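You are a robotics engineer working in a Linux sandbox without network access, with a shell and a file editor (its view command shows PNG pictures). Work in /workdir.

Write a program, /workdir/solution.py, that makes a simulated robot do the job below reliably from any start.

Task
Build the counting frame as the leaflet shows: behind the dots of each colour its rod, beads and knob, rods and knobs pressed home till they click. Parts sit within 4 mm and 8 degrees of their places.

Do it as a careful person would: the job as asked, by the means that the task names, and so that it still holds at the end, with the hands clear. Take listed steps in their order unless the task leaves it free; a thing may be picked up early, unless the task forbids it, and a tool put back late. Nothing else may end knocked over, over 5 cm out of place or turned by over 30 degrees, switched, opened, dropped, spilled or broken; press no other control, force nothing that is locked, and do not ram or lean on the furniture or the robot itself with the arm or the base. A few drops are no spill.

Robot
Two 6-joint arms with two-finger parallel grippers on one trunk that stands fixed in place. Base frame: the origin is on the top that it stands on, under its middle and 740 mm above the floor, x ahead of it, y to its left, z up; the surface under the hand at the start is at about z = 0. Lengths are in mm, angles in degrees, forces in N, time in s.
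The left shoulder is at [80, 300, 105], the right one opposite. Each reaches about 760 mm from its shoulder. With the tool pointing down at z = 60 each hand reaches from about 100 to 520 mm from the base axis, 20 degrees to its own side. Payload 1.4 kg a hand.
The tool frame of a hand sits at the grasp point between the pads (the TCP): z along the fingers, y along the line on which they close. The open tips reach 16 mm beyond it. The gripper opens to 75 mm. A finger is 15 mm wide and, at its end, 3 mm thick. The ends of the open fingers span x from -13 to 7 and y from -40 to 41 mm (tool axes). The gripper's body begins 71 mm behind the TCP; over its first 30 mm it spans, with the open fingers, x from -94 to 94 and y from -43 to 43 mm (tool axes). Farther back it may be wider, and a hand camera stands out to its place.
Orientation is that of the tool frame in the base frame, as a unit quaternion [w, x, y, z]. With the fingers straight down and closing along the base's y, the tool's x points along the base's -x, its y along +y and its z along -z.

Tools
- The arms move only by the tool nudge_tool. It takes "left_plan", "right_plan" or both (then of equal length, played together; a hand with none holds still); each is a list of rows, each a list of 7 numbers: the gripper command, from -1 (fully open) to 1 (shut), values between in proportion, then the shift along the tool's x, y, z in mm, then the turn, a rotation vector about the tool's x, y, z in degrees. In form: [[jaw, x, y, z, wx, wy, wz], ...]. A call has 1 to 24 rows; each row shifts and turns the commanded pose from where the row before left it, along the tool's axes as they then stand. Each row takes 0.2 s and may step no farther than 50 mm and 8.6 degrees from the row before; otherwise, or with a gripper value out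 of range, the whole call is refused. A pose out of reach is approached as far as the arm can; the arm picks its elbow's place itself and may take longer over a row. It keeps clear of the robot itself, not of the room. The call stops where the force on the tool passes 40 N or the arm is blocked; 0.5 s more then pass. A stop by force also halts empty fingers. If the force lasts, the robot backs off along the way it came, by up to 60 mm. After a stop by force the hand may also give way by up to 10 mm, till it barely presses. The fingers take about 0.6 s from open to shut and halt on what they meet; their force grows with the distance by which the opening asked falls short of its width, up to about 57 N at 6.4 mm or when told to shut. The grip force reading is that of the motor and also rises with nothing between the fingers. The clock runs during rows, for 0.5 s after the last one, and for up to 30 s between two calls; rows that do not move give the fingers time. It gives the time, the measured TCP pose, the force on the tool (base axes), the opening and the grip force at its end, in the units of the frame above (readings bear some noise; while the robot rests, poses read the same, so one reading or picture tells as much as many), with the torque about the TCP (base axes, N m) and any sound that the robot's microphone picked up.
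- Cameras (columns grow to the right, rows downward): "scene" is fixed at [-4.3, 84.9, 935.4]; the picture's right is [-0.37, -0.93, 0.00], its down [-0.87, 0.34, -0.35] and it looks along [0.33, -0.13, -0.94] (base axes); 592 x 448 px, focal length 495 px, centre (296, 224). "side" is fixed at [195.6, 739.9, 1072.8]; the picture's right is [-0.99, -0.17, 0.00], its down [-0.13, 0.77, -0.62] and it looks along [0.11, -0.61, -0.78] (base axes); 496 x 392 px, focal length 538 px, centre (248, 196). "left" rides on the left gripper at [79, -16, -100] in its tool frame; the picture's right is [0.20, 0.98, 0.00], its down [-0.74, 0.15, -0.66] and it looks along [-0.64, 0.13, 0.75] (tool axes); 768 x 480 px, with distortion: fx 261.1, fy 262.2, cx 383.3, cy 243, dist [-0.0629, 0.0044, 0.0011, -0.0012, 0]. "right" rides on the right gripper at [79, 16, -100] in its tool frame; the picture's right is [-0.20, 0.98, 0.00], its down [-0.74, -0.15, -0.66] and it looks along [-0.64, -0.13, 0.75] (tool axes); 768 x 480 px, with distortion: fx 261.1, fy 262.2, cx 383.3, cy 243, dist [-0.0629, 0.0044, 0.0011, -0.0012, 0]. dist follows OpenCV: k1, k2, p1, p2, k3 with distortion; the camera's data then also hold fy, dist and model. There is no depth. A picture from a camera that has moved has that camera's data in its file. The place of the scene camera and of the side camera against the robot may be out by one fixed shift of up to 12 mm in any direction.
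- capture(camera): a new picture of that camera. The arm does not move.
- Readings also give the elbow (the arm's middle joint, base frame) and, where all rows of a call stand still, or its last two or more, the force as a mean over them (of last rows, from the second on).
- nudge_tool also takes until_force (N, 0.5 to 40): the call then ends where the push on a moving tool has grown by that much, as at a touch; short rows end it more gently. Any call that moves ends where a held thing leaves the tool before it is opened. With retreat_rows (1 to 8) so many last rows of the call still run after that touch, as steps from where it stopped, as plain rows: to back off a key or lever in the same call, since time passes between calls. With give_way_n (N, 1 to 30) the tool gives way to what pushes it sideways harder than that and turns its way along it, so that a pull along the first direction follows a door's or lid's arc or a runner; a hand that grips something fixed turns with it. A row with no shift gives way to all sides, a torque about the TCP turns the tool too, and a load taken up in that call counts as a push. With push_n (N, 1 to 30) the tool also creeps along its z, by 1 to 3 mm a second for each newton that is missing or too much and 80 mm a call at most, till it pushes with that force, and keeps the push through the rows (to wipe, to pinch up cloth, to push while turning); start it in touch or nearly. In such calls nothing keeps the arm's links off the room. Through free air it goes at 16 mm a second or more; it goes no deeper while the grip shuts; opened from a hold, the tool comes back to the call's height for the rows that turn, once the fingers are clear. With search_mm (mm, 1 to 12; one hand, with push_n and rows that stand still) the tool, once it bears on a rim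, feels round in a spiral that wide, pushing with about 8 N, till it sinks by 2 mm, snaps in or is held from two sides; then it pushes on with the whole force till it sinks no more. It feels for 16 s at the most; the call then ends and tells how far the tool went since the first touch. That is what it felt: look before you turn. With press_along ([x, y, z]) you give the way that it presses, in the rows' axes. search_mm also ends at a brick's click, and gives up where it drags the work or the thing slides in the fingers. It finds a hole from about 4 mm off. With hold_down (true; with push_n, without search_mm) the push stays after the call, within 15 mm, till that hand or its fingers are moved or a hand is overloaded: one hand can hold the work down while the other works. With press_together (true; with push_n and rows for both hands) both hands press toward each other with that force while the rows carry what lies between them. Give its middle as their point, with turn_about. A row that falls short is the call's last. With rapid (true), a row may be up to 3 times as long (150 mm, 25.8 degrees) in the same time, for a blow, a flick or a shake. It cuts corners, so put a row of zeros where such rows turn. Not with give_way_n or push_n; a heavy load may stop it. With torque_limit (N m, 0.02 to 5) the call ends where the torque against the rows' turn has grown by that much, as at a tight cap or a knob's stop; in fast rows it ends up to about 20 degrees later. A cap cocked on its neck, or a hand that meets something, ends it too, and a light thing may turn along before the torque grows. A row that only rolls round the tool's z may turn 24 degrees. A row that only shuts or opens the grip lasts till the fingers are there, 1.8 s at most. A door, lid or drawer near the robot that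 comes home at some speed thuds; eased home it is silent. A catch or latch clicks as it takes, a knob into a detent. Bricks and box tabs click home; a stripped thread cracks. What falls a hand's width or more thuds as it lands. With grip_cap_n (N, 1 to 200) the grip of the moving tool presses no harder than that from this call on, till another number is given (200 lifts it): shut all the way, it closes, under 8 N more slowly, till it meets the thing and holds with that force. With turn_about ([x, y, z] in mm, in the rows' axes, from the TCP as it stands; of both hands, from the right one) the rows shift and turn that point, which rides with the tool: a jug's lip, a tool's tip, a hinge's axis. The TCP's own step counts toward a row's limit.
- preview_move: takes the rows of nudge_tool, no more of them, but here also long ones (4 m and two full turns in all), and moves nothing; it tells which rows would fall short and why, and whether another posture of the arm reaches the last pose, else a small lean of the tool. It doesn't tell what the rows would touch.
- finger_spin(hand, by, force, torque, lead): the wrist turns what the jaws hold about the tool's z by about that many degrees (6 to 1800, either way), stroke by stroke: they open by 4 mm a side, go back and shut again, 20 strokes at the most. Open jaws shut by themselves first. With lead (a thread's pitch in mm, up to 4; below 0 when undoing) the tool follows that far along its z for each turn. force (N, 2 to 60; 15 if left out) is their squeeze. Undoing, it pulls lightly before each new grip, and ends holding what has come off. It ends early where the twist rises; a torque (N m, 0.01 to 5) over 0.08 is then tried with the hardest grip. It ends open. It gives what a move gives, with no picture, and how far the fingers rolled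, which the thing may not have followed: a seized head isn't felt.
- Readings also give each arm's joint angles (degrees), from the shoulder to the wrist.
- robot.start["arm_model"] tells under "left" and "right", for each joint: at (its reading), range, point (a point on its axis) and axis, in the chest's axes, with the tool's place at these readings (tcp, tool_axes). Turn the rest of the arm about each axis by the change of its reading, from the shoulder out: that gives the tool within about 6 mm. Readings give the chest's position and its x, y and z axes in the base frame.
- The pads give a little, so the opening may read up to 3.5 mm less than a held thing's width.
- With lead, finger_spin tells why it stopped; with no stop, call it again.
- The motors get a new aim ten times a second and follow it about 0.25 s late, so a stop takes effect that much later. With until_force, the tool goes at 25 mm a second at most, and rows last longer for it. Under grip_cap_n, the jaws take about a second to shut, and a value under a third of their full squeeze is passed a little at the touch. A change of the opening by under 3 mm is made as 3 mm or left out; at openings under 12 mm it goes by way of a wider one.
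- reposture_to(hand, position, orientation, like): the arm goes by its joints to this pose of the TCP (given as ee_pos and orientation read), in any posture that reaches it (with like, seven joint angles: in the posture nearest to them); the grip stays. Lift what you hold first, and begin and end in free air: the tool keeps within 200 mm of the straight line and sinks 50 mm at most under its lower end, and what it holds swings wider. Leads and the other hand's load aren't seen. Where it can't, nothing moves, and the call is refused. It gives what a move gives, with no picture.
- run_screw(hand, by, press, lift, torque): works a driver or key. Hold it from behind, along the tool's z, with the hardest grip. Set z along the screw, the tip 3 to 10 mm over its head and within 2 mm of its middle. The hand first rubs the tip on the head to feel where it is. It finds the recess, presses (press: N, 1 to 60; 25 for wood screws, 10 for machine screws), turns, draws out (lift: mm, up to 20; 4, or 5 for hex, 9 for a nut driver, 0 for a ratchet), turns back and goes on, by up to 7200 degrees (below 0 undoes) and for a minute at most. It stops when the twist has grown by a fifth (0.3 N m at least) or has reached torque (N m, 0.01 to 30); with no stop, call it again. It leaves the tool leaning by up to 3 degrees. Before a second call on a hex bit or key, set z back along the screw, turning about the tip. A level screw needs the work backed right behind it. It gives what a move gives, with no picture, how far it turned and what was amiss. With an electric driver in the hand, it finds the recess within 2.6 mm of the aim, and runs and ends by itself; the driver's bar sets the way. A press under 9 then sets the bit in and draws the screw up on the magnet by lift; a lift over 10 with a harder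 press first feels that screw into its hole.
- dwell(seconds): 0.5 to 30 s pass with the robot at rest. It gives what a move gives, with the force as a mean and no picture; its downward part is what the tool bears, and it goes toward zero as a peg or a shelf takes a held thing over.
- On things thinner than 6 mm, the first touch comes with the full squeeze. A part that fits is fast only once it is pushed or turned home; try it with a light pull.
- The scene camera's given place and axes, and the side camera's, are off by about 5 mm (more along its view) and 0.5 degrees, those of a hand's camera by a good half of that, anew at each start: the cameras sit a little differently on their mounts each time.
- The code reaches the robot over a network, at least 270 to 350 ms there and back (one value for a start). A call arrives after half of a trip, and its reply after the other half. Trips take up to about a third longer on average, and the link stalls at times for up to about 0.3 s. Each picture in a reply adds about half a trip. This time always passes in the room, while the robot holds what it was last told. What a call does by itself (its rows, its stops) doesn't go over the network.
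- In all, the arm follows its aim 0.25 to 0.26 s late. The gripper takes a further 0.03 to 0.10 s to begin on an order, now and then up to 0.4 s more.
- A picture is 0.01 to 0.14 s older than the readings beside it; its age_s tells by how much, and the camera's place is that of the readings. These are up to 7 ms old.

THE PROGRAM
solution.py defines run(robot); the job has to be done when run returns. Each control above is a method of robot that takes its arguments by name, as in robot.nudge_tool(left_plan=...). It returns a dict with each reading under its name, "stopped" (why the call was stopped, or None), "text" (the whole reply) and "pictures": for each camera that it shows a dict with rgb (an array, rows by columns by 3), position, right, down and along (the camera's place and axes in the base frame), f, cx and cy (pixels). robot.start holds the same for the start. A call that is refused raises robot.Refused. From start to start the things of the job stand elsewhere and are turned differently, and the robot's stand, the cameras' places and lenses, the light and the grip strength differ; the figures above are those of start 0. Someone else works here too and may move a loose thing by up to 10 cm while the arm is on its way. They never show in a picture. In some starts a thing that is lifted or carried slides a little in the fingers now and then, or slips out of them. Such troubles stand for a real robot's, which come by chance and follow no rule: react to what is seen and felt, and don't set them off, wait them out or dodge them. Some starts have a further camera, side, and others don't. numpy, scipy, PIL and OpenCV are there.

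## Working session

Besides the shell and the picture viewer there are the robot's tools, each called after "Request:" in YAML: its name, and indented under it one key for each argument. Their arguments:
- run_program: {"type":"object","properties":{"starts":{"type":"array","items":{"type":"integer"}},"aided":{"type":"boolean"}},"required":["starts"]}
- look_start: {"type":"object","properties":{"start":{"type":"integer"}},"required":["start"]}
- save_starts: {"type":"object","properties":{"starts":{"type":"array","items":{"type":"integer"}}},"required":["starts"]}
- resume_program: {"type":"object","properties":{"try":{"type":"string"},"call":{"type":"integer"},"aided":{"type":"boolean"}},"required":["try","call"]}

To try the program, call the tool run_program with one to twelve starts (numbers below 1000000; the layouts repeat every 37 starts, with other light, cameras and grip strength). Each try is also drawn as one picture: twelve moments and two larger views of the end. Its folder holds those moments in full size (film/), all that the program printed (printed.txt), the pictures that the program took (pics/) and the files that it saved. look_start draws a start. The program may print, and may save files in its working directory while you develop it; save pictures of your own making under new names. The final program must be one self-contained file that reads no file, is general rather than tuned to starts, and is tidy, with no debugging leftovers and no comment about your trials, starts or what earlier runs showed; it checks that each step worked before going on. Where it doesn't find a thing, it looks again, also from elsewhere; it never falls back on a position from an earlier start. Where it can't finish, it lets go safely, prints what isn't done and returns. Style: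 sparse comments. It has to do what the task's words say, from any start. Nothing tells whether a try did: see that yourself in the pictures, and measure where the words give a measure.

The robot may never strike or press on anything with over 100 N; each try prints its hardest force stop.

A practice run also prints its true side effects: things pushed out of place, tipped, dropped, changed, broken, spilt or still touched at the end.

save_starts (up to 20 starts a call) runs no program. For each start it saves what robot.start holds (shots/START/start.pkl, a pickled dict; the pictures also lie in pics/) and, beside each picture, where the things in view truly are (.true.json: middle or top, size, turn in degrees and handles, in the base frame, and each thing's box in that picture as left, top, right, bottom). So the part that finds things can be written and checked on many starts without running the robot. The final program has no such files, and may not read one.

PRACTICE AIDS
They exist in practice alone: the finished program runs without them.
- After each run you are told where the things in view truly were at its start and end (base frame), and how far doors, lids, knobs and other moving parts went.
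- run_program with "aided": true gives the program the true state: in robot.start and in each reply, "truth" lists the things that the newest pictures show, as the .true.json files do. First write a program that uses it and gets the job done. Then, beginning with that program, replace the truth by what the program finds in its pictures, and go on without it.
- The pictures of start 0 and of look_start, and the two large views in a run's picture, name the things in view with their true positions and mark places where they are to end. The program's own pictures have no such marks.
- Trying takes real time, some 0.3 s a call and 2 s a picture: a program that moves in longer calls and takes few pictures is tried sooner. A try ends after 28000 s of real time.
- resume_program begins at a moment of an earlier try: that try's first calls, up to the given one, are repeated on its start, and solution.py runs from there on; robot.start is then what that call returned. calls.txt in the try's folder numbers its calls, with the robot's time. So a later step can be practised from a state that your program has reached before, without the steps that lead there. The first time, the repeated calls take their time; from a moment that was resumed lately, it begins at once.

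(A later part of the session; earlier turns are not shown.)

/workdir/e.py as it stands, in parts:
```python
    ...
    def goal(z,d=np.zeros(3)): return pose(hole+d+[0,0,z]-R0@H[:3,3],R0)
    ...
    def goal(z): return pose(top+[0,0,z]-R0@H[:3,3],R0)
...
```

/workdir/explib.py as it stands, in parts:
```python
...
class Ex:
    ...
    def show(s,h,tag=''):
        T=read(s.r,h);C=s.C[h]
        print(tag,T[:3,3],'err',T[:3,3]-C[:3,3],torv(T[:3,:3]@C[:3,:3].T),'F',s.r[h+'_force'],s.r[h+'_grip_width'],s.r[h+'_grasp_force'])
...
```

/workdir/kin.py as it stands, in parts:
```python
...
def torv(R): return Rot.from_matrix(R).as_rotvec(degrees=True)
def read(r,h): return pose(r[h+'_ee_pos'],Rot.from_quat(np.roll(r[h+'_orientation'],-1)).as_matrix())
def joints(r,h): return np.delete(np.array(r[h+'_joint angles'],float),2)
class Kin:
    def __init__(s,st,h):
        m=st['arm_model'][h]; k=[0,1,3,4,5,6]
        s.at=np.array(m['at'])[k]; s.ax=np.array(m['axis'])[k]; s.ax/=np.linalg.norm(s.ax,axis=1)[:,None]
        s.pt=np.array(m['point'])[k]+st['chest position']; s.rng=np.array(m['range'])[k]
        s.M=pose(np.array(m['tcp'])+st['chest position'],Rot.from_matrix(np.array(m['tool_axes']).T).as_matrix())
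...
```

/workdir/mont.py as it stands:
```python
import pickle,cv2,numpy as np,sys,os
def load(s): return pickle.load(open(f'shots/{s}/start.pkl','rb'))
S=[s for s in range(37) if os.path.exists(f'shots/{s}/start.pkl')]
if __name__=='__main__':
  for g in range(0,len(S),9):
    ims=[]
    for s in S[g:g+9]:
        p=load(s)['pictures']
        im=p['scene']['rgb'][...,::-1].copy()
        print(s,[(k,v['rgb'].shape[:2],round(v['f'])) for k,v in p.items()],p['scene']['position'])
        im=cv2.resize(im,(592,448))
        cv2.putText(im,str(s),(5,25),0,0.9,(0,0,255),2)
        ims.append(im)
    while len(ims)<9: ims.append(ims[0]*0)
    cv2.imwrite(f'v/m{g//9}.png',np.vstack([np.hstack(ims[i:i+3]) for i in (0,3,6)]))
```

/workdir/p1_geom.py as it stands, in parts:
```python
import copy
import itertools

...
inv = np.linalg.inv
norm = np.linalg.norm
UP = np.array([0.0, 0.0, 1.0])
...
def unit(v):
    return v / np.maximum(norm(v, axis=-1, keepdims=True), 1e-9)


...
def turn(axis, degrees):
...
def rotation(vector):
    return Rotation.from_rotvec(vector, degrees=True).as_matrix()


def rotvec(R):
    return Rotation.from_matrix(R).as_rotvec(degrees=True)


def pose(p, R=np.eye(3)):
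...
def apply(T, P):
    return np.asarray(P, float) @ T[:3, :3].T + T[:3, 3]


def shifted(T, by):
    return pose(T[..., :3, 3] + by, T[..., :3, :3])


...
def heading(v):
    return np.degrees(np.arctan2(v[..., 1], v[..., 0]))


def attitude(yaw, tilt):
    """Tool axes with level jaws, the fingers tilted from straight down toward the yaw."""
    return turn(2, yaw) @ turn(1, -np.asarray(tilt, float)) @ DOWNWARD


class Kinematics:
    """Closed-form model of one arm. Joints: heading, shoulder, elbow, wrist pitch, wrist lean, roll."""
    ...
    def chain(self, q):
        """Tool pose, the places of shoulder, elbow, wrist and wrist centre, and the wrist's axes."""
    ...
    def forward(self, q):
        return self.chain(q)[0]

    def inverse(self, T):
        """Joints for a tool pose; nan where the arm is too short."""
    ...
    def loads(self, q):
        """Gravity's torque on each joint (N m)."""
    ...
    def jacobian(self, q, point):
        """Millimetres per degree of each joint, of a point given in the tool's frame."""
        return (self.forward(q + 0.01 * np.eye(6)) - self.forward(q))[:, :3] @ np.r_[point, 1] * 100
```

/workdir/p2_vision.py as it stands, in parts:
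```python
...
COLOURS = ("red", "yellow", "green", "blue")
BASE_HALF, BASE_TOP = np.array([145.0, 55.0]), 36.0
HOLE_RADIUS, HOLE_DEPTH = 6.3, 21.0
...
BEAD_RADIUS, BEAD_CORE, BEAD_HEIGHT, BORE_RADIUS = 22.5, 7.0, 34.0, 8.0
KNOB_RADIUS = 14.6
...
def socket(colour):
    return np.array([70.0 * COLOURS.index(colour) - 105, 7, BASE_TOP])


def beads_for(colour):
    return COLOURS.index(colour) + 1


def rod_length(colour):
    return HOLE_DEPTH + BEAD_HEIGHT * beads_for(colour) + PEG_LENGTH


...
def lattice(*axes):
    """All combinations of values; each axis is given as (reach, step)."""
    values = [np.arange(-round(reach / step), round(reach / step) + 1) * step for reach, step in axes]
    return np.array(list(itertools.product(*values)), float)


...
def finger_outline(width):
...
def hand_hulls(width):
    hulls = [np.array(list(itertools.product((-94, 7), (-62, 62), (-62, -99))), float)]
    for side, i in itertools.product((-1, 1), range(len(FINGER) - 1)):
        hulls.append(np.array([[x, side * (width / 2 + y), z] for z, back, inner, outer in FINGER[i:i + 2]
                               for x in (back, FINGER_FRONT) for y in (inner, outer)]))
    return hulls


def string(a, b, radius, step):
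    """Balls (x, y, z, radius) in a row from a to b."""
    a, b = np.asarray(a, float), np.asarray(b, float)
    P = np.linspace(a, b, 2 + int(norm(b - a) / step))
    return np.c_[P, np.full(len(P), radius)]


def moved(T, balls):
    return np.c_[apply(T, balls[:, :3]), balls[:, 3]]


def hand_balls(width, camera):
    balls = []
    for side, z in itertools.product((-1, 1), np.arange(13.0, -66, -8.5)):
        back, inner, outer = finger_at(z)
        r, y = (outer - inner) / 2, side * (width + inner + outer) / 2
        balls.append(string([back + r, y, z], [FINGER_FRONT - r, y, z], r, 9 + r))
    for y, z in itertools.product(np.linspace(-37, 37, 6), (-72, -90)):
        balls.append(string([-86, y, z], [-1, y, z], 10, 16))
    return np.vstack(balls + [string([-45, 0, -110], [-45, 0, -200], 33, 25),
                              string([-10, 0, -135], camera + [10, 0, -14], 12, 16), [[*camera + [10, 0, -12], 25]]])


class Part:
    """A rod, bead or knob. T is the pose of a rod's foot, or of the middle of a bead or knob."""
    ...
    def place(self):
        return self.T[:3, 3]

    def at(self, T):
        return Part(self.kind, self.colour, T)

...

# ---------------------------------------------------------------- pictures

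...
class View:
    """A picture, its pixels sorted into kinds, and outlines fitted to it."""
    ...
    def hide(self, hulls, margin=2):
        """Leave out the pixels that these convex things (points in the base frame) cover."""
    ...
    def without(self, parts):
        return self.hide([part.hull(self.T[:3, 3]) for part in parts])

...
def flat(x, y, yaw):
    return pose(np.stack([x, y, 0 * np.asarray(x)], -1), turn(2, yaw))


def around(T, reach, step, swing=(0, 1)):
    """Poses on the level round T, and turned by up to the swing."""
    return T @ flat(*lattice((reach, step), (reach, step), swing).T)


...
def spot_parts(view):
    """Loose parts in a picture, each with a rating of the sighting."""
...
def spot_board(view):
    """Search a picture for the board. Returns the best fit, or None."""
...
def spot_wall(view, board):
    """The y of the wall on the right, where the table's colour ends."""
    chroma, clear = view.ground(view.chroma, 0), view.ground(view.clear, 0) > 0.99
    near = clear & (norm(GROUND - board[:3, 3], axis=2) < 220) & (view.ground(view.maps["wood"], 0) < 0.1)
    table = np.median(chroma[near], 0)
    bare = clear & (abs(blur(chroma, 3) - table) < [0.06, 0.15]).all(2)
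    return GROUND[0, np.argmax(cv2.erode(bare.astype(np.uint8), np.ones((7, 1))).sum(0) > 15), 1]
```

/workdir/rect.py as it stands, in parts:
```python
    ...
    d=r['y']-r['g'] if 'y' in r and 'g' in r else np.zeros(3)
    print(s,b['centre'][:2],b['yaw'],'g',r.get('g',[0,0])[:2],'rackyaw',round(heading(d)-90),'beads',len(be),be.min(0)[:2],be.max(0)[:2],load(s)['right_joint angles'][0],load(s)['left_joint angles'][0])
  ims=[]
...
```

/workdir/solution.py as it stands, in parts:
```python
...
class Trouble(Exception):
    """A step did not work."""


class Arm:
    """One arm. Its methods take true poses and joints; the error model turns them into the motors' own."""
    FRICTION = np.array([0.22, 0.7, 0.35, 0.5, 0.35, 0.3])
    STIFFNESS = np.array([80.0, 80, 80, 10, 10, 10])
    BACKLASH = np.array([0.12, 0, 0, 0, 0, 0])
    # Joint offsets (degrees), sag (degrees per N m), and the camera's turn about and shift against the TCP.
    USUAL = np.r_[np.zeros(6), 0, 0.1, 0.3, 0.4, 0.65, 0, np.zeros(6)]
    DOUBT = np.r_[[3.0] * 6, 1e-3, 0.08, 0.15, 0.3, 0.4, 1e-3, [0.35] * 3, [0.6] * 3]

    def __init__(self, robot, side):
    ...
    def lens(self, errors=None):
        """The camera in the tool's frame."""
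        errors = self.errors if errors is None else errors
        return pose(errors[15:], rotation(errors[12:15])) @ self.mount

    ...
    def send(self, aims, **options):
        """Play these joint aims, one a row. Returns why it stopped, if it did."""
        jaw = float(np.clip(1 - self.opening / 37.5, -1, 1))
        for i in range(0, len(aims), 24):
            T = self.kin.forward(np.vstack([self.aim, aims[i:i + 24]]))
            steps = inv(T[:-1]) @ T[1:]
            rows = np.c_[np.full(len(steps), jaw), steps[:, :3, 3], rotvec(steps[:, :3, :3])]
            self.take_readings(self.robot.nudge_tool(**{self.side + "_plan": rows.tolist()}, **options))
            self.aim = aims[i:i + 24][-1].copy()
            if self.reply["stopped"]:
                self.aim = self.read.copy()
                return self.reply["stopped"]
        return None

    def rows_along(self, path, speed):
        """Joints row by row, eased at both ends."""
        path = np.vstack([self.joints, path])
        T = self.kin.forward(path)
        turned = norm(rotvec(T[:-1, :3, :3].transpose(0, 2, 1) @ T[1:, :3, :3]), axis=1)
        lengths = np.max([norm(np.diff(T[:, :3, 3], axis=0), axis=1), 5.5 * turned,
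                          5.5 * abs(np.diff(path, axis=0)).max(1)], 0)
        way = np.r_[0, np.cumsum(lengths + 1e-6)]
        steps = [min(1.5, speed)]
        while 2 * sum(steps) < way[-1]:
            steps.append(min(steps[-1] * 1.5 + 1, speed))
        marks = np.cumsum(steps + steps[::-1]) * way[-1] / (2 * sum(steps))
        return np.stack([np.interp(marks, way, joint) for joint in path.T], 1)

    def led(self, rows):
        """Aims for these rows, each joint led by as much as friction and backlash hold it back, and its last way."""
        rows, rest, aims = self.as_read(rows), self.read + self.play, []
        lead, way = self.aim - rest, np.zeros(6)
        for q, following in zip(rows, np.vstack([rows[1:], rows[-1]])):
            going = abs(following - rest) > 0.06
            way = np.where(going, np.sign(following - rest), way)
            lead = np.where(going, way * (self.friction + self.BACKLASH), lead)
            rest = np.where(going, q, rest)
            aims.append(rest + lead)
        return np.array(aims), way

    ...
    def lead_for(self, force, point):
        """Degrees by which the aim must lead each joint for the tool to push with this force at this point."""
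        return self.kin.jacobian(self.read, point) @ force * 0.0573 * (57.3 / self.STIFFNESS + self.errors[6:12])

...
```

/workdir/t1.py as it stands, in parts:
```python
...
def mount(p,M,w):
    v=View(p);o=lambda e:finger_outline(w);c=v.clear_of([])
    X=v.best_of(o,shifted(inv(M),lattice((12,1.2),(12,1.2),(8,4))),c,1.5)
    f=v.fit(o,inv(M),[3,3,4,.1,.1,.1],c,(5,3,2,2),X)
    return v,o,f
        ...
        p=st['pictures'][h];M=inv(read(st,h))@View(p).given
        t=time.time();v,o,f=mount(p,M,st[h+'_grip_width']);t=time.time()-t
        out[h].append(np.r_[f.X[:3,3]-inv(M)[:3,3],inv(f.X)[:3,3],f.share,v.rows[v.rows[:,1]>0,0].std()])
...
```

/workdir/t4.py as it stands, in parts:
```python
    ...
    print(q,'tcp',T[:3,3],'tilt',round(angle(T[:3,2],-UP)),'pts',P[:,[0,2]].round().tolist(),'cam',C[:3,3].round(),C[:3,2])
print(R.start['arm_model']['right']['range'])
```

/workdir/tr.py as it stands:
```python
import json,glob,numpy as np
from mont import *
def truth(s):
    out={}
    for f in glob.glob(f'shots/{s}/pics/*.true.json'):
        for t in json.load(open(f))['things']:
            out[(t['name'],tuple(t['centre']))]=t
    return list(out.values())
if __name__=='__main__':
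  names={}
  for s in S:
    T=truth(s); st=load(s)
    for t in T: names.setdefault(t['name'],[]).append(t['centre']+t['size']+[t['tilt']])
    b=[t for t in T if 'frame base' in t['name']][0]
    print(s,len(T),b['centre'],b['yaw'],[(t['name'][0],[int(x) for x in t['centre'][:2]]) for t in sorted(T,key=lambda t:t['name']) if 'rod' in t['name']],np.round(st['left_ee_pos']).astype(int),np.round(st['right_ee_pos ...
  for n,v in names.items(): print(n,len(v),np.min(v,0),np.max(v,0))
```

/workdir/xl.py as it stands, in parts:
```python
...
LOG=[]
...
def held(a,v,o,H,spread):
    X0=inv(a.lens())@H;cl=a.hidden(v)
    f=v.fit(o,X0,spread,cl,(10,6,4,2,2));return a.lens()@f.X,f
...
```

```bash
cd /workdir && cat > p3_arm.py <<'E'


# ---------------------------------------------------------------- the arms

class Trouble(Exception):
    """A step did not work."""


class Arm:
    """One arm. Its methods take true poses and joints; the error model turns them into the motors' own."""
    PARK = np.array([0.0, -48, 106, 78, 0, 0])
    FRICTION = np.array([0.22, 0.7, 0.35, 0.5, 0.35, 0.3])
    STIFFNESS = np.array([80.0, 80, 80, 10, 10, 10])
    BACKLASH = np.array([0.12, 0, 0, 0, 0, 0])
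    # Joint offsets (degrees), sag (degrees per N m), and the camera's turn about and shift against the TCP.
    USUAL = np.r_[np.zeros(6), 0, 0.1, 0.3, 0.4, 0.65, 0, np.zeros(6)]
    DOUBT = np.r_[[3.0] * 6, 1e-3, 0.08, 0.15, 0.3, 0.4, 1e-3, [0.35] * 3, [0.6] * 3]

    def __init__(self, robot, side):
        start = robot.start
        self.robot, self.side = robot, side
        self.kin = Kinematics(start["arm_model"][side], np.array(start["chest position"], float))
        self.errors, self.friction = self.USUAL.copy(), self.FRICTION.copy()
        self.opening, self.held = 75.0, None
        self.read, self.play = 0.0, np.zeros(6)
        self.take_readings(start)
        self.aim = self.read.copy()
        self.mount = inv(self.kin.forward(self.read)) @ View(start["pictures"][side]).T

    def take_readings(self, reply):
        quaternion = np.roll(reply[self.side + "_orientation"], -1)
        read = self.kin.inverse(pose(reply[self.side + "_ee_pos"], Rotation.from_quat(quaternion).as_matrix()))
        if np.isnan(read).any():
            read = np.delete(reply[self.side + "_joint angles"], 2) - [0, 0, 0, 0, 90, 0]
        self.read, self.play = read, np.clip(self.play + self.read - read, -self.BACKLASH, self.BACKLASH)
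        self.width, self.reply = reply[self.side + "_grip_width"], reply

    def bend(self, q, errors=None):
        errors = self.errors if errors is None else errors
        return errors[:6] + errors[6:12] * self.kin.loads(q)

    def lens(self, errors=None):
        """The camera in the tool's frame."""
        errors = self.errors if errors is None else errors
        return pose(errors[15:], rotation(errors[12:15])) @ self.mount

    @property
    def joints(self):
        lag = self.aim - self.read
        strain = np.radians(lag - np.clip(lag, -1.3 * self.friction, 1.3 * self.friction)) * self.STIFFNESS
        return self.read + self.play + self.bend(self.read) - self.errors[6:12] * strain

    @property
    def tool(self):
        return self.kin.forward(self.joints)

    @property
    def load(self):
        """The held part, in the base frame."""
        return self.held.at(self.tool @ self.held.T)

    def as_read(self, q):
        return q - self.bend(q - self.bend(q))

    def room(self, q):
        return self.kin.room(q - self.errors[:6])

    def link_balls(self, q):
        """Middles and radii of the balls that cover the arm above its hand."""
        _, P, wrist = self.kin.chain(q)
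        shoulder, elbow, pitch, centre = np.moveaxis(P[..., None, :], -3, 0)
        s = np.linspace(0.1, 1, 7)[:, None]
        middles = [shoulder + s * (elbow - shoulder), elbow + s * (pitch - elbow),
                   centre + np.array([[0], [35], [68]]) * wrist[..., None, :, 0]]
        return np.concatenate(middles, -2), np.array([40.0] * 6 + [55, 58] + [48] * 6 + [40] * 3)

    def balls(self):
        hand = np.vstack([string([-45, 0, -80], [-45, 0, -170], 70, 50), [[0, 0, -20, 55], [95, 0, -112, 45]]])
        return np.vstack([np.column_stack(self.link_balls(self.joints)), moved(self.tool, hand), self.column()])

    def column(self):
        return string(self.kin.foot, self.kin.foot + 105 * UP, 55, 50)

    def send(self, aims, **options):
        """Play these joint aims, one a row."""
        if not (self.kin.room(aims) > -9).all():
            raise Trouble("the %s arm cannot reach there" % self.side)
        jaw = float(np.clip(1 - self.opening / 37.5, -1, 1))
        for i in range(0, len(aims), 24):
            T = self.kin.forward(np.vstack([self.aim, aims[i:i + 24]]))
            steps = inv(T[:-1]) @ T[1:]
            rows = np.c_[np.full(len(steps), jaw), steps[:, :3, 3], rotvec(steps[:, :3, :3])]
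            try:
                self.take_readings(self.robot.nudge_tool(**{self.side + "_plan": rows.tolist()}, **options))
            except self.robot.Refused as refusal:
                self.reset_aim()
                raise Trouble("a move was refused: %s" % refusal)
            self.aim = aims[i:i + 24][-1].copy()
            if self.reply["stopped"]:
                self.aim = self.read.copy()
                raise Trouble("the %s arm was stopped: %s" % (self.side, self.reply["stopped"]))

    def reset_aim(self):
        self.aim = self.read.copy()
        with contextlib.suppress(self.robot.Refused):
            self.take_readings(self.robot.reposture_to(
                hand=self.side, position=list(self.reply[self.side + "_ee_pos"]),
                orientation=list(self.reply[self.side + "_orientation"]),
                like=list(self.reply[self.side + "_joint angles"])))

    def rows_along(self, path, speed):
        """Joints row by row, eased at both ends."""
        path = np.vstack([self.joints, path])
        if np.isnan(path).any():
            raise Trouble("the %s arm cannot reach there" % self.side)
        T = self.kin.forward(path)
        turned = norm(rotvec(T[:-1, :3, :3].transpose(0, 2, 1) @ T[1:, :3, :3]), axis=1)
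        lengths = np.max([norm(np.diff(T[:, :3, 3], axis=0), axis=1), 5.5 * turned,
                          5.5 * abs(np.diff(path, axis=0)).max(1)], 0)
        way = np.r_[0, np.cumsum(lengths + 1e-6)]
        steps = [min(1.5, speed)]
        while 2 * sum(steps) < way[-1]:
            steps.append(min(steps[-1] * 1.5 + 1, speed))
        marks = np.cumsum(steps + steps[::-1]) * way[-1] / (2 * sum(steps))
        return np.stack([np.interp(marks, way, joint) for joint in path.T], 1)

    def led(self, rows):
        """Aims for these rows, each joint led by as much as friction and backlash hold it back, and its last way."""
        rows, rest, aims = self.as_read(rows), self.read + self.play, []
        lead, way = np.clip(self.aim - rest, -self.friction - self.BACKLASH, self.friction + self.BACKLASH), np.zeros(6)
        for q, following in zip(rows, np.vstack([rows[1:], rows[-1]])):
            going = abs(following - rest) > 0.06
            way = np.where(going, np.sign(following - rest), way)
            lead = np.where(going, way * (self.friction + self.BACKLASH), lead)
            rest = np.where(going, q, rest)
            aims.append(rest + lead)
        return np.array(aims), way

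    def follow(self, path, speed=30, free=True):
        """Go along a joint path. In free air, the lag at its end corrects the reckoning of the aim."""
        aims, way = self.led(self.rows_along(path, speed))
        self.send(aims)
        if free:
            surplus = (self.aim - self.read - way * self.friction) * abs(way)
            self.aim -= surplus - 0.3 * np.clip(surplus, -1, 1)
            self.friction = np.clip(self.friction + 0.1 * way * np.clip(surplus, -1, 1),
                                    0.6 * self.FRICTION, 1.5 * self.FRICTION)

    def glide(self, goal, speed=6, free=True):
        """Go the straight way to a pose."""
        here = self.tool
        shift, spin = goal[:3, 3] - here[:3, 3], rotvec(goal[:3, :3] @ here[:3, :3].T)
        s = np.linspace(0, 1, 2 + int(max(norm(shift) / 8, norm(spin) / 3)))[1:, None]
        self.follow(self.kin.inverse(pose(here[:3, 3] + s * shift, rotation(s * spin) @ here[:3, :3])), speed, free)

    def inch(self, point, *stops):
        """Take this point of the tool through these places by the three stiff joints alone, which is more exact."""
        q, here, rows = self.joints, apply(self.tool, point), []
        for stop in stops:
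            rows += list(np.linspace(here, stop, 2 + int(norm(stop - here) / 1.5))[1:]) + [stop]
            here = stop
        rows, path = np.array(rows), np.tile(q, (len(rows), 1))
        for _ in range(3):
            path[:, :3] += (rows - (self.kin.forward(path) @ np.r_[point, 1])[:, :3]) @ inv(self.kin.jacobian(q, point)[:3])
        self.send(np.c_[self.led(path)[0][:, :3], np.tile(self.read[3:], (len(path), 1))])

    def lead_for(self, force, point):
        """Degrees by which the aim must lead each joint for the tool to push with this force at this point."""
        return self.kin.jacobian(self.read, point) @ force * 0.0573 * (57.3 / self.STIFFNESS + self.errors[6:12])

    def grip(self, opening, rows=4, **options):
        self.opening = opening
        self.send(np.tile(self.aim, (rows, 1)), **options)

    def look(self):
        view = View(self.robot.capture(camera=self.side)["pictures"][self.side])
        view.T = self.tool @ self.lens()
        return view.hide([apply(self.tool, P) for P in hand_hulls(self.width)], 3)

    def find_fingers(self, views):
        """Correct the camera's place on the hand by where the open fingers show."""
        view = View(dict(self.robot.start["pictures"][self.side], rgb=np.mean([v.rgb for v in views], 0)))
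        view.T = self.mount
        fit = view.fit(lambda eye: finger_outline(self.width), np.eye(4), [3, 3, 4, 0.02, 0.02, 0.02],
                       pose(lattice((12, 1.2), (12, 1.2), (8, 4))), (5, 3, 2, 2), 1.5)
        if fit.share > 0.4:
            self.mount = inv(fit.X)


def twist(T):
    return np.r_[T[:3, 3], rotvec(T[:3, :3])]


def fit_errors(arms, groups):
    """Fit the arms' error models to sightings (arm, joints read, fit), grouped by where the board stood."""
    shots = [(k, *shot) for k, group in enumerate(groups) for shot in group]
    guesses = [on_table(group[0][2].T) for group in groups]
    roots = [np.linalg.cholesky(inv(0.1 * inv(fit.information + 1e-3 * np.eye(6)) + np.diag([0.5] * 3 + [0.015] * 3))).T
             for *_, fit in shots]
    split = 18 * len(arms)

    def unpack(x):
        return ({arm: Arm.USUAL + Arm.DOUBT * e for arm, e in zip(arms, x[:split].reshape(-1, 18))},
                [guess @ flat(*b * [30, 30, 6]) for guess, b in zip(guesses, x[split:].reshape(-1, 3))])

    def misfit(x):
        (errors, boards), out = unpack(x), [x]
        for (k, arm, q, fit), root in zip(shots, roots):
            camera = arm.kin.forward(q + arm.bend(q, errors[arm])) @ arm.lens(errors[arm])
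            out.append(root @ twist(inv(camera @ fit.X) @ boards[k]))
        return np.concatenate(out)

    x = least_squares(misfit, np.zeros(split + 3 * len(groups)), max_nfev=4).x
    x = least_squares(misfit, x, loss="cauchy", f_scale=2.5, max_nfev=6).x
    errors, boards = unpack(x)
    for arm in arms:
        arm.errors = errors[arm]
    return boards[-1]
E
cat > p4_room.py <<'E'


# ---------------------------------------------------------------- the room

class Room:
    """What stands where, and ways for an arm between it all."""
    POLE = string([0, 0, 20], [-60, 0, 700], 50, 60)
    PACE = np.array([7.0, 7, 6, 4, 3.5, 2])

    def __init__(self, arms):
        self.arms, self.board = arms, None
        self.loose, self.fitted, self.rack = [], [], np.zeros((0, 4))
        self.floor, self.back, self.left, self.right = 195.0, 450.0, 900.0, -430.0
        self.random = np.random.default_rng(0)

    def built(self, colour=None):
        """The parts that sit on the board, in the base frame."""
        return [part.at(self.board @ part.T) for part in self.fitted if colour in (None, part.colour)]

    def clearance(self, arm, q, opening, held=None, skip=(), low=False):
        """Least gap round the arm at each posture. low: the fingertips and the held part may go down to the work."""
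        hand = hand_balls(round(opening), tuple(arm.mount[:3, 3]))
        tips = hand[:, 2] > -16
        if held is not None:
            hand = np.vstack([hand, held.balls()])
            tips = np.r_[tips, np.ones(len(hand) - len(tips), bool)]
        T, (links, radii), n = arm.kin.forward(q), arm.link_balls(q), len(hand)
        P = np.concatenate([hand[:, :3] @ T[:, :3, :3].transpose(0, 2, 1) + T[:, None, :3, 3], links], 1)
        x, y, z = np.moveaxis(P, -1, 0)

        def gap_to(balls, points):
            gaps = cdist(points.reshape(-1, 3), balls[:, :3]) - balls[:, 3]
            return gaps.min(1, initial=999).reshape(points.shape[:2])

        others = [other.balls() + [0, 0, 0, 10] for other in self.arms if other is not arm]
        parts = [part.balls() for part in self.loose if part not in skip]
        parts += [moved(self.board, part.balls()) for part in self.fitted if part not in skip]
        gap = np.min([gap_to(np.vstack([self.POLE] + others + parts), P), y - self.right,
                      np.maximum((self.back - x) * 0.85 + z * 0.53, np.minimum(z - 270, self.back + 150 - x))], 0)
        own = np.minimum(gap_to(arm.column(), P[:, :n]), norm(P[:, :n, None] - links[:, None, 1:7:2], axis=3).min(2) - 45)
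        gap[:, :n] = np.min([gap[:, :n], own, np.maximum(self.left - y, z - 90)[:, :n]], 0)
        beneath = np.minimum(z[:, :n] - self.floor, gap_to(self.rack, P[:, :n]))
        if self.board is not None:
            out = abs(apply(inv(self.board), P[:, :n])) - [*BASE_HALF, BASE_TOP]
            beneath = np.minimum(beneath, norm(np.maximum(out, 0), axis=2) + np.minimum(out.max(2), 0))
        gap[:, :n] = np.minimum(gap[:, :n], np.where(tips & low, 99, beneath))
        return (gap - np.r_[hand[:, 3], radii]).min(1)

    def leg(self, a, b):
        return np.linspace(a, b, 2 + int(norm((b - a) * self.PACE) / 7))

    def waypoints(self, arm, ends):
        points = []
        for q in ends:
            T = arm.kin.forward(q)
            ways = unit(np.array([UP, -T[:3, 2], T[:3, 0] - T[:3, 2], T[:3, 0] * [1, 1, 0]]))
            points += list(arm.kin.inverse(shifted(T, np.vstack([ways * 45, ways * 95]))))
            points += [q - [0, lift, 0, 0, 0, 0] for lift in (8, 18, 35)]
        mix = self.random.uniform(-0.1, 1.1, (60, 1)).clip(0, 1)
        spread = self.random.uniform([-12, -50, -20, -15, -10, -10], [12, 0, 25, 15, 10, 10], (60, 6))
        points = np.array(points + [Arm.PARK] + list(ends[0] + mix * (ends[1] - ends[0]) + spread))
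        return points[arm.room(points) > 2]

    def route(self, arm, goal, opening):
        """The cheapest way to a posture, as legs (joints, least gap); nearness to things costs much."""
        def gaps(q):
            return self.clearance(arm, q, opening, arm.held)

        ends = np.array([arm.joints, goal])
        least = min(4, gaps(ends).min() - 1.5)
        nodes = self.waypoints(arm, ends)
        nodes = np.vstack([ends, nodes[gaps(nodes) > max(least, 4)]])
        cost, known = cdist(nodes * self.PACE, nodes * self.PACE) + 50, {}
        while True:
            total, before = dijkstra(cost, indices=0, return_predecessors=True)
            if total[1] > 1e6:
                raise Trouble("no free way for the %s arm" % arm.side)
            way = [1]
            while way[0]:
                way.insert(0, before[way[0]])
            legs = list(zip(way, way[1:]))
            fresh = [leg for leg in legs if leg not in known]
            if not fresh:
                return [(nodes[j], known[i, j]) for i, j in legs]
            if len(known) > 500:
                cost[[(i, j) not in known for i in range(len(nodes)) for j in range(len(nodes))] & (cost.ravel() > 0)] = 1e7
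            for i, j in fresh:
                gap = gaps(self.leg(nodes[i], nodes[j]))
                known[i, j] = known[j, i] = gap.min()
                cost[i, j] += 1e7 * (gap.min() < least) + 0.3 * (np.maximum(24 - gap, 0) ** 2).sum()
                cost[j, i] = cost[i, j]

    def travel(self, arm, goal):
        opening = arm.width if arm.held else max(arm.opening, arm.width)
        for q, gap in self.route(arm, goal, opening):
            arm.follow(self.leg(arm.joints, q)[1:], np.clip(1.5 * gap, 10, 32))

    def burden(self, arm, poses, opening, held=None, skip=()):
        """How awkward each run of tool poses (runs by rows) is; inf where it cannot be done."""
        q = arm.kin.inverse(poses)
        room, out = arm.room(q).min(1), np.full(len(q), np.inf)
        able = room > 2.5
        if able.any():
            gap = self.clearance(arm, q[able].reshape(-1, 6), opening, held, skip, True).reshape(able.sum(), -1).min(1)
            out[able] = (np.maximum(20 - gap, 0) ** 2 / 10 + np.maximum(13 - room[able], 0) ** 2 / 12
                         + (abs(q[able, -1, 4:]) @ [0.04, 0.01]) + np.where(gap > 1, 0, np.inf))
        return out

    def lookouts(self, arm, points, reach=(170, 420), steep=0.62):
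        """Free postures from which the hand's camera has all these points well in view."""
        n, middle = 4000, np.mean(points, 0)
        p = middle * [1, 1, 0] + self.random.uniform([-170, -170, 90], [130, 170, 330], (n, 3))
        T = pose(p, attitude(heading(p - arm.kin.foot) + self.random.uniform(-80, 80, n), self.random.uniform(-5, 40, n)))
        q, cameras = arm.kin.inverse(T), T @ arm.lens()
        sight = cameras[:, :3, 3] - middle
        distance = norm(sight, axis=1)
        good = (arm.room(q) > 8) & (sight[:, 2] > steep * distance) & (distance > reach[0]) & (distance < reach[1])
        for point in points:
            x, y, z, _ = (inv(cameras) @ np.r_[point, 1]).T
            good &= (abs(x) < 1.1 * z) & (y > -0.8 * z) & (y < 0.15 * z)
        q = q[good][:150]
        return q[self.clearance(arm, q, 75, arm.held) > 20] if len(q) else q

    def varied(self, postures, count, besides=()):
        """Some of these postures, as unlike one another as may be."""
        chosen = list(besides) or list(postures[:1])
        while len(chosen) < min(count, len(postures)) + len(besides):
            chosen.append(postures[cdist(postures * self.PACE, np.array(chosen) * self.PACE).min(1).argmax()])
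        return chosen[len(besides):]
E
python3 - <<'E'
s=open('/workdir/p4_room.py').read()
s=s.replace('''            if len(known) > 500:
                cost[[(i, j) not in known for i in range(len(nodes)) for j in range(len(nodes))] & (cost.ravel() > 0)] = 1e7
''','')
s=s.replace('''        cost, known = cdist(nodes * self.PACE, nodes * self.PACE) + 50, {}
        while True:
            total, before = dijkstra(cost, indices=0, return_predecessors=True)
''','''        cost = cdist(nodes * self.PACE, nodes * self.PACE) + 50
        tight = np.full(cost.shape, np.nan)
        for count in itertools.count():
            # Legs are checked only when a way would use them; unchecked ones grow dearer, so the search ends.
            total, before = dijkstra(cost * np.where(np.isnan(tight), 1.03 ** count, 1), indices=0, return_predecessors=True)
''')
s=s.replace("if total[1] > 1e6:","if np.isinf(total[1]) or count > 400:").replace("if leg not in known]","if np.isnan(tight[leg])]").replace("known[i, j]) for","tight[i, j]) for").replace("known[i, j] = known[j, i] =","tight[i, j] = tight[j, i] =")
s=s.replace("cost[i, j] += 1e7 * (gap.min() < least) + 0.3 * (np.maximum(24 - gap, 0) ** 2).sum()","cost[i, j] += 0.3 * (np.maximum(24 - gap, 0) ** 2).sum() if gap.min() > least else np.inf")
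open('/workdir/p4_room.py','w').write(s)
s=open('/workdir/p2_vision.py').read()
s=s.replace("def hand_balls(width, camera):\n    balls = []","@functools.lru_cache(None)\ndef hand_balls(width, camera):\n    balls, camera = [], np.array(camera)")
s=s.replace('''def around(T''','''def on_table(T):
    return flat(T[0, 3], T[1, 3], heading(T[:3, 0]))


def around(T''')
open('/workdir/p2_vision.py','w').write(s)
s=open('/workdir/p1_geom.py').read().replace("import copy\n","import contextlib\nimport copy\nimport functools\n");open('/workdir/p1_geom.py','w').write(s)
E
```

```text
(no output)
```

```bash
cd /workdir && cat > p5_job.py <<'E'


# ---------------------------------------------------------------- the job

OPENING = {"rod": 34.0, "bead": 62.0, "knob": 46.0}
SQUEEZE = {"rod": 200, "bead": 3, "knob": 200}
HELD_WIDTH = {"rod": (6, 15), "bead": (28, 48), "knob": (22, 32)}
TILTS, YAWS = np.arange(5.0, 50, 5), np.arange(-180.0, 180, 10)
BEST_TILT = {"rod": 15, "bead": 18, "knob": 12}


def leaflet_steps():
    """Each part at its seat in the board's frame, in the leaflet's order."""
    rods = [Part("rod", c, pose(socket(c) - HOLE_DEPTH * UP)) for c in COLOURS[::-1]]
    beads = [Part("bead", c, pose(socket(c) + (i + 0.5) * BEAD_HEIGHT * UP)) for c in COLOURS for i in range(beads_for(c))]
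    knobs = [Part("knob", c, pose(socket(c) + (beads_for(c) * BEAD_HEIGHT + KNOB_RADIUS) * UP)) for c in COLOURS]
    return rods + beads + knobs


def rod_top(colour):
    return socket(colour) + (rod_length(colour) - HOLE_DEPTH) * UP


def entry(step):
    """Where a part first meets what takes it, in the board's frame."""
    return socket(step.colour) if step.kind == "rod" else rod_top(step.colour) + step.below * UP


def grip_height(part):
    return {"rod": max(rod_length(part.colour) - 50, 47), "bead": 2.0, "knob": 3.5}[part.kind]


def release_height(step, held):
    """A bead is let go where the rod's top comes near the palm."""
    if step.kind != "bead":
        return step.place[2]
    return max(step.place[2] + 2, rod_top(step.colour)[2] - 54 / abs(held.T[2, 2]) - grip_height(step))


def backed(T, back, up):
    """These tool poses, drawn back toward the camera's side and raised."""
    return shifted(T, back * unit(T[..., :3, 0] * [1, 1, 0]) + up * UP)


def standoff(part, grasp):
    return backed(grasp, 62, 25) if part.kind == "rod" else backed(grasp, 25, 62)


class Job:
    def __init__(self, robot):
        self.robot = robot
        self.arms = [Arm(robot, side) for side in ("left", "right")]
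        self.room, self.steps = Room(self.arms), leaflet_steps()
        self.cameras = [name for name in robot.start["pictures"] if name not in ("left", "right")]
        self.camera_shift = {name: np.zeros(3) for name in self.cameras}
        self.site = None

    # ------------------------------------------------------------ finding things

    def overview(self, camera):
        view = View(self.robot.capture(camera=camera)["pictures"][camera])
        view.T = shifted(view.T, self.camera_shift[camera])
        LOG(view, camera)  #DBG
        globe = unit(lattice((1, 1), (1, 1), (1, 1)))
        return view.hide([ball[:3] + ball[3] * globe for arm in self.arms for ball in arm.balls()], 0)

    def park(self, arm):
        if abs(arm.joints - Arm.PARK).max() > 8:
            self.room.travel(arm, Arm.PARK)

    def use(self, arm):
        for other in self.arms:
            if other is not arm:
                self.park(other)

    def fold_arms(self):
        for arm in self.arms:
            here = arm.tool
            outward = here[:3, 3] - arm.kin.foot
            arm.glide(pose(here[:3, 3] * [1, 1, 0] - 50 * unit(outward * [1, 1, 0]) + 260 * UP,
                           attitude(heading(outward), 30)), 20)
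            arm.follow([np.r_[arm.joints[0], Arm.PARK[1:]]])
            arm.follow([Arm.PARK])

    def set_board(self, T):
        self.site, self.room.board = T, on_table(T)
        corners = apply(T, lattice((145, 145), (55, 55), (0, 1)))
        self.room.back = max(self.room.back, corners[:, 0].max() + 10)

    def first_sight(self):
        for camera in self.cameras:
            view = self.overview(camera)
            fit = spot_board(view)
            if fit:
                self.room.right = min(spot_wall(view, fit.T), fit.T[1, 3] - 200)
                return self.set_board(fit.T)
        raise Trouble("the board is not to be seen")

    def board_outline(self, eye):
        taken = [part.colour for part in self.room.fitted]
        return board_outline(eye, [colour for colour in COLOURS if colour not in taken])

    def calibrate(self):
        """Look at the board from many postures to learn how far the arms' readings are off."""
        groups, board = [[]], self.room.board
        for arm in self.arms:
            self.use(arm)
            views, ends = [], apply(board, [socket("red"), socket("blue")])
            for q in self.room.varied(self.room.lookouts(arm, ends), 7):
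                self.room.travel(arm, q)
                views.append(arm.look())
                swings = pose([0, 0, 0], rotation(lattice((9, 0.9), (9, 0.9), (3, 3))))
                fit = views[-1].fit(self.board_outline, board, [15] * 3 + [5] * 3,
                                    views[-1].T @ swings @ inv(views[-1].T) @ board, (10, 6, 4, 2, 2), 4)
                print(arm.side[0], round(fit.share, 2), end=' ')  #DBG
                if fit.share > 0.5:
                    groups[-1].append((arm, arm.read + arm.play, fit))
            arm.find_fingers(views)
        board = fit_errors(self.arms, groups)
        print('board', twist(inv(self.room.board) @ board), [twist(inv(a.kin.forward(q + a.bend(q)) @ a.lens() @ f.X) @ board).round(1)[:3] for a, q, f in groups[-1]], [a.errors[:12] for a in self.arms])  #DBG
        self.set_board(board)

    def survey(self):
        """Find every loose part, by the fixed cameras and by both hands' cameras."""
        room, views = self.room, []
        for arm in self.arms:
            self.park(arm)
        for camera in self.cameras:
            view = self.overview(camera)
            fit = spot_board(view.without(room.built()))
            if fit and not self.camera_shift[camera].any():
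                self.camera_shift[camera] = room.board[:3, 3] - fit.T[:3, 3]
                view.T = shifted(view.T, self.camera_shift[camera])
                if camera == self.cameras[0]:
                    room.right = min(spot_wall(view, room.board), room.board[1, 3] - 200)
            views.append(view)
        for arm, side in zip(self.arms, (1, -1)):
            self.use(arm)
            middle = np.array([330, max(room.board[1, 3] + side * 260, room.right + 130), 30])
            for q in room.varied(room.lookouts(arm, middle + [[-60, 0, 0], [130, 0, 60]], (250, 450), 0.55), 3):
                room.travel(arm, q)
                views.append(arm.look())
                LOG(views[-1], 'survey')  #DBG
        self.take_stock([sighting for view in views for sighting in spot_parts(view.without(room.built()))])

    def take_stock(self, sightings):
        """Keep the best supported sightings, as many of each sort as the leaflet still needs."""
        room, votes = self.room, {}
        for rating, part in sorted(sightings, key=lambda sighting: -sighting[0]):
            same = next((p for p in votes if p.name == part.name and norm(p.place - part.place) < 20), part)
            votes[same] = votes.get(same, 0) + rating ** 2
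        room.loose = []
        for step in self.steps[len(room.fitted):]:
            left = max([room.board[1, 3]] + [part.place[1] for part in room.loose])
            fits = [p for p in votes if p.name == step.name and all(norm(p.place - o.place) > 24 for o in room.loose)]
            if fits:
                stray = (lambda p: p.place[1] > left + 50) if step.kind == "knob" else (lambda p: False)
                room.loose.append(max(fits, key=lambda p: votes[p] * (0.2 if stray(p) else 1)))
        places = np.array([part.place for part in room.loose] + [room.board[:3, 3]])
        room.floor, room.back = 24.0, max(room.back, places[:, 0].max() + 35)
        room.left, room.right = places[:, 1].max() + 85, min(room.right, places[:, 1].min() - 45)
        racked = [[*part.place[:2], 7, 28] for part in room.loose if part.kind == "rod"]
        room.rack = np.vstack([room.rack] + racked)
        print('stock', len(room.loose), [(p.name, p.place[:2].round().tolist(), round(votes[p], 1)) for p in room.loose], 'rest', [(p.name, round(v, 1)) for p, v in votes.items() if p not in room.loose and v > .3], room.left, room.right, room.back)  #DBG

    # ------------------------------------------------------------ choosing grasps

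    def pick_burdens(self, arm, part):
        grasps = pose(apply(part.T, grip_height(part) * UP), attitude(YAWS, TILTS[:, None])).reshape(-1, 4, 4)
        away = standoff(part, grasps)
        runs = np.stack([away, (away + grasps) / 2, shifted(grasps, 32 * UP), grasps], 1)
        return self.room.burden(arm, runs, OPENING[part.kind], skip=[part]).reshape(len(TILTS), -1)

    def placings(self, arm, held, step):
        """Tool poses at the part's entry for all yaws, and their burdens."""
        poses = pose(apply(self.room.board, entry(step)), turn(2, YAWS)) @ inv(held.T)
        home = shifted(poses, (release_height(step, held) - entry(step)[2]) * UP)
        runs = np.stack([backed(poses, 50, 20), backed(poses, 0, 14), backed(home, 25, 25), home], 1)
        column = [part for part in self.room.fitted if part.colour == step.colour]
        return poses, self.room.burden(arm, runs, OPENING[step.kind] - 6, held, column + [self.source])

    def choose(self, step):
        """The easiest arm, part and grasp for a step."""
        options = []
        for arm in self.arms:
            self.source = None
            holds = [step.at(inv(pose(grip_height(step) * UP, attitude(0, tilt)))) for tilt in TILTS]
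            placing = np.array([self.placings(arm, held, step)[1].min() for held in holds])
            placing += ((TILTS - BEST_TILT[step.kind]) / 12) ** 2
            for part in self.room.loose:
                if part.name == step.name and np.isfinite(placing).any():
                    total = self.pick_burdens(arm, part) + placing[:, None]
                    i, j = np.unravel_index(total.argmin(), total.shape)
                    options.append((total[i, j], arm, part, attitude(YAWS[j], TILTS[i]), TILTS[i], YAWS[j], placing[i]))
        return min(options, key=lambda option: option[0], default=(np.inf,))
E
sed -i 's/^        others = \[other.balls() + \[0, 0, 0, 10\] for other in self.arms if other is not arm\]/        others = [other.balls(parked) + [0, 0, 0, 10] for other in self.arms if other is not arm]/' p4_room.py
python3 - <<'E'
s=open('/workdir/p4_room.py').read()
s=s.replace("other.balls(parked)","other.balls(Arm.PARK if low else other.joints)")
open('/workdir/p4_room.py','w').write(s)
s=open('/workdir/p3_arm.py').read()
s=s.replace("    def balls(self):\n        hand","    def balls(self, q):\n        hand").replace("np.column_stack(self.link_balls(self.joints)), moved(self.tool, hand)","np.column_stack(self.link_balls(q)), moved(self.kin.forward(q), hand)")
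open('/workdir/p3_arm.py','w').write(s)
s=open('/workdir/p5_job.py').read().replace("arm.balls()]","arm.balls(arm.joints)]");open('/workdir/p5_job.py','w').write(s)
E
cat > t6.py <<'E'
exec(''.join(open(f).read() for f in ('p1_geom.py','p2_vision.py','p3_arm.py','p4_room.py','p5_job.py')))
from tr import truth,load,S
import sys,time
def mock(s):
    class R: start=load(s)
    J=Job(R);T=truth(s);b=[t for t in T if 'frame base' in t['name']][0];room=J.room;room.back=0
    J.set_board(flat(*b['centre'][:2],b['yaw']));c={t['name']:np.array(t['centre']) for t in T}
    if not('yellow rod' in c and 'green rod' in c or 'yellow rod' in c and 'red rod' in c): return None
    y=c['yellow rod'];d=(c['red rod']-y)/2 if 'red rod' in c else (c['green rod']-y)/3;d[2]=0
    L=[Part('rod',k,pose([*(y+d*i)[:2],9])) for i,k in enumerate(('yellow','blue','red','green'))]
    L+=[Part('bead',t['name'].split()[0],pose(t['centre'])) for t in T if 'bead' in t['name']]
    u=unit(d);w=np.cross(u,UP)
    for k,(i,j) in dict(yellow=(32,70),green=(32,137),blue=(112,70),red=(112,137)).items(): L.append(Part('knob',k,pose([*(y+u*i+w*j)[:2],19.6])))
    v=View(R.start['pictures']['scene']);f=spot_board(v)
    if f: v.T=shifted(v.T,room.board[:3,3]-f.T[:3,3])
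    room.right=spot_wall(v,room.board)
    if room.right<-790: room.right=0
    import io
    with contextlib.redirect_stdout(io.StringIO()): J.take_stock([(1,p) for p in L])
    return J
if __name__=='__main__':
  for s in S[int(sys.argv[1])::2]:
    J=mock(s)
    if not J: continue
    out=[];t0=time.time();gap=round(min(p.place[1] for p in J.room.loose)-J.room.right)
    for st in J.steps:
        o=J.choose(st)
        if np.isinf(o[0]): out.append(st.colour[0]+st.kind[0]+':NONE');p=[p for p in J.room.loose if p.name==st.name][0]
        else:
            p=o[2]
            if o[0]>14: out.append('%s%s:%s%d(%d+%d)'%(st.colour[0],st.kind[0],o[1].side[0],o[4],o[0]-o[6],o[6]))
        J.room.loose.remove(p);J.room.fitted.append(st)
    print(s,gap,*out,round(time.time()-t0))
E
export OMP_NUM_THREADS=1; (python3 t6.py 0 > o0.txt 2>&1 & python3 t6.py 1 > o1.txt 2>&1; wait); cat o0.txt o1.txt
```

```text
0 122 gb:r15(2+14) 9
2 52 10
4 99 yb:r5(1+18) gb:r20(3+30) gb:r20(3+30) gb:r25(4+22) 7
6 58 9
8 90 10
10 129 gb:l35(7+11) 10
12 71 gb:l30(5+9) gb:l30(6+8) gb:r20(3+20) bb:NONE bb:NONE bb:NONE bb:r35(7+35) bk:r35(9+10) 9
14 45 gr:r45(16+8) gb:r25(5+8) 10
16 48 gr:r45(10+7) gb:l25(4+10) gb:l25(4+10) 10
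18 116 gb:l35(7+7) bb:r35(7+6) 9
20 47 gr:r45(12+6) rb:l30(6+34) yb:r40(28+4) gb:l20(3+34) gb:l20(3+25) 9
22 52 yb:r10(2+11) gb:r30(5+13) gb:r35(8+7) 10
25 62 10
27 80 gb:r20(3+20) gb:r25(4+19) gb:r15(2+13) bb:r30(5+25) bb:r30(5+25) bb:r30(5+21) bk:r30(7+8) 10
29 64 rb:l35(8+35) yb:l30(6+12) gb:l25(4+12) gb:l30(5+9) 9
31 100 br:r25(0+42) rb:r20(3+10) yb:r5(1+14) gb:r15(2+36) gb:r15(3+36) gb:r30(6+29) bb:NONE bb:NONE bb:NONE bb:NONE gk:r20(4+15) bk:r35(9+17) 6
33 116 8
35 64 gb:l35(7+8) bb:r40(27+5) bb:NONE 9
1 140 10
3 78 yb:r10(10+6) gb:l30(6+9) 10
5 85 yb:r15(2+12) gb:r25(4+15) gb:r35(7+9) bb:r25(4+10) bb:r25(4+10) 8
7 89 10
9 52 gb:r20(3+11) gb:r20(3+11) 8
11 73 gb:r25(4+11) gb:r25(4+11) gb:r10(2+13) bb:l35(7+6) bb:l35(7+6) 11
13 57 yb:l20(16+0) gb:l35(8+7) bb:r40(29+5) bb:r40(29+3) 6
15 57 br:r20(0+19) gb:r15(2+11) bk:NONE 8
17 95 10
19 53 yb:r25(5+9) gb:r25(5+10) gb:l30(5+10) bb:r40(24+3) bb:l40(25+3) 9
21 52 gb:r25(4+11) gb:r25(4+11) 8
24 57 gb:l35(7+8) bb:l35(7+11) 9
26 69 gb:r15(2+17) bk:r30(7+16) 9
28 64 gr:r40(1+15) yb:r5(1+14) yb:l35(9+6) gb:l40(23+12) gb:l40(22+12) gb:r15(2+24) bb:NONE bb:NONE bb:NONE bb:r35(7+34) bk:r35(9+10) 6
30 65 gb:r25(4+9) 8
32 105 rb:l30(5+8) yb:l25(5+9) 10
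34 45 gr:r40(17+5) gb:r30(5+9) rk:r30(10+6) 11
36 52 gb:r30(6+8) 8
```

```bash
cd /workdir && sed -i 's/PARK = np.array(\[0.0, -48, 106, 78, 0, 0\])/PARK = np.array([0.0, -42, 58, 78, 0, 0])/' p3_arm.py && python3 - <<'E'
s=open('/workdir/t6.py').read()
s=s.replace("if o[0]>14: out.append('%s%s:%s%d(%d+%d)'%(st.colour[0],st.kind[0],o[1].side[0],o[4],o[0]-o[6],o[6]))","if o[0]>19: out.append('%s%s:%s%d(%d+%d)'%(st.colour[0],st.kind[0],o[1].side[0],o[4],o[0]-o[6],o[6]))")
s=s.replace("    print(s,gap,*out,round(time.time()-t0))","    if out: print(s,gap,*out)")
open('/workdir/t6.py','w').write(s)
E
export OMP_NUM_THREADS=1; (python3 t6.py 0 > o0.txt 2>&1 & python3 t6.py 1 > o1.txt 2>&1; wait); cat o0.txt o1.txt; python3 -c "
from mont import *
P=np.array([load(s)['pictures']['scene']['position'] for s in S]);print(P.min(0),P.max(0))"
```

```text
4 99 yb:r5(1+18) gb:r20(3+30) gb:r20(3+30) gb:r25(4+22)
10 129 gb:l35(7+11)
12 71 gb:r20(3+20) bk:r35(9+10)
14 45 gr:r45(16+8)
20 47 rb:l30(6+34) gb:l20(3+34) gb:l20(3+25)
22 52 gb:r30(5+13)
27 80 gb:r20(3+20) gb:r25(4+19) bb:l40(22+4) bb:l40(22+4) bb:r30(5+21)
29 64 rb:l35(8+35) yb:l30(6+12)
31 100 br:r25(0+42) gb:l40(22+16) gb:l40(21+15) gb:r15(2+28) bb:NONE bb:NONE bb:NONE bb:NONE gk:r20(4+15) bk:r35(9+17)
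35 64 bb:r40(27+5) bb:NONE
5 85 gb:r25(4+15)
13 57 bb:r40(29+3)
15 57 br:r20(0+19) bk:NONE
19 53 bb:r40(24+3) bb:l40(25+3)
24 57 bb:l35(7+11)
26 69 gb:r15(2+17) bk:r30(7+16)
28 64 gb:l35(8+11) gb:l35(8+11) gb:r15(2+24) bb:l40(22+7) bb:l40(22+7) bb:l40(22+6) bb:l40(23+3) bk:r35(9+10)
34 45 gr:r40(17+5)
[ -88.9 -424.3  617.4] [ 468.2  134.8 1388.8]
```

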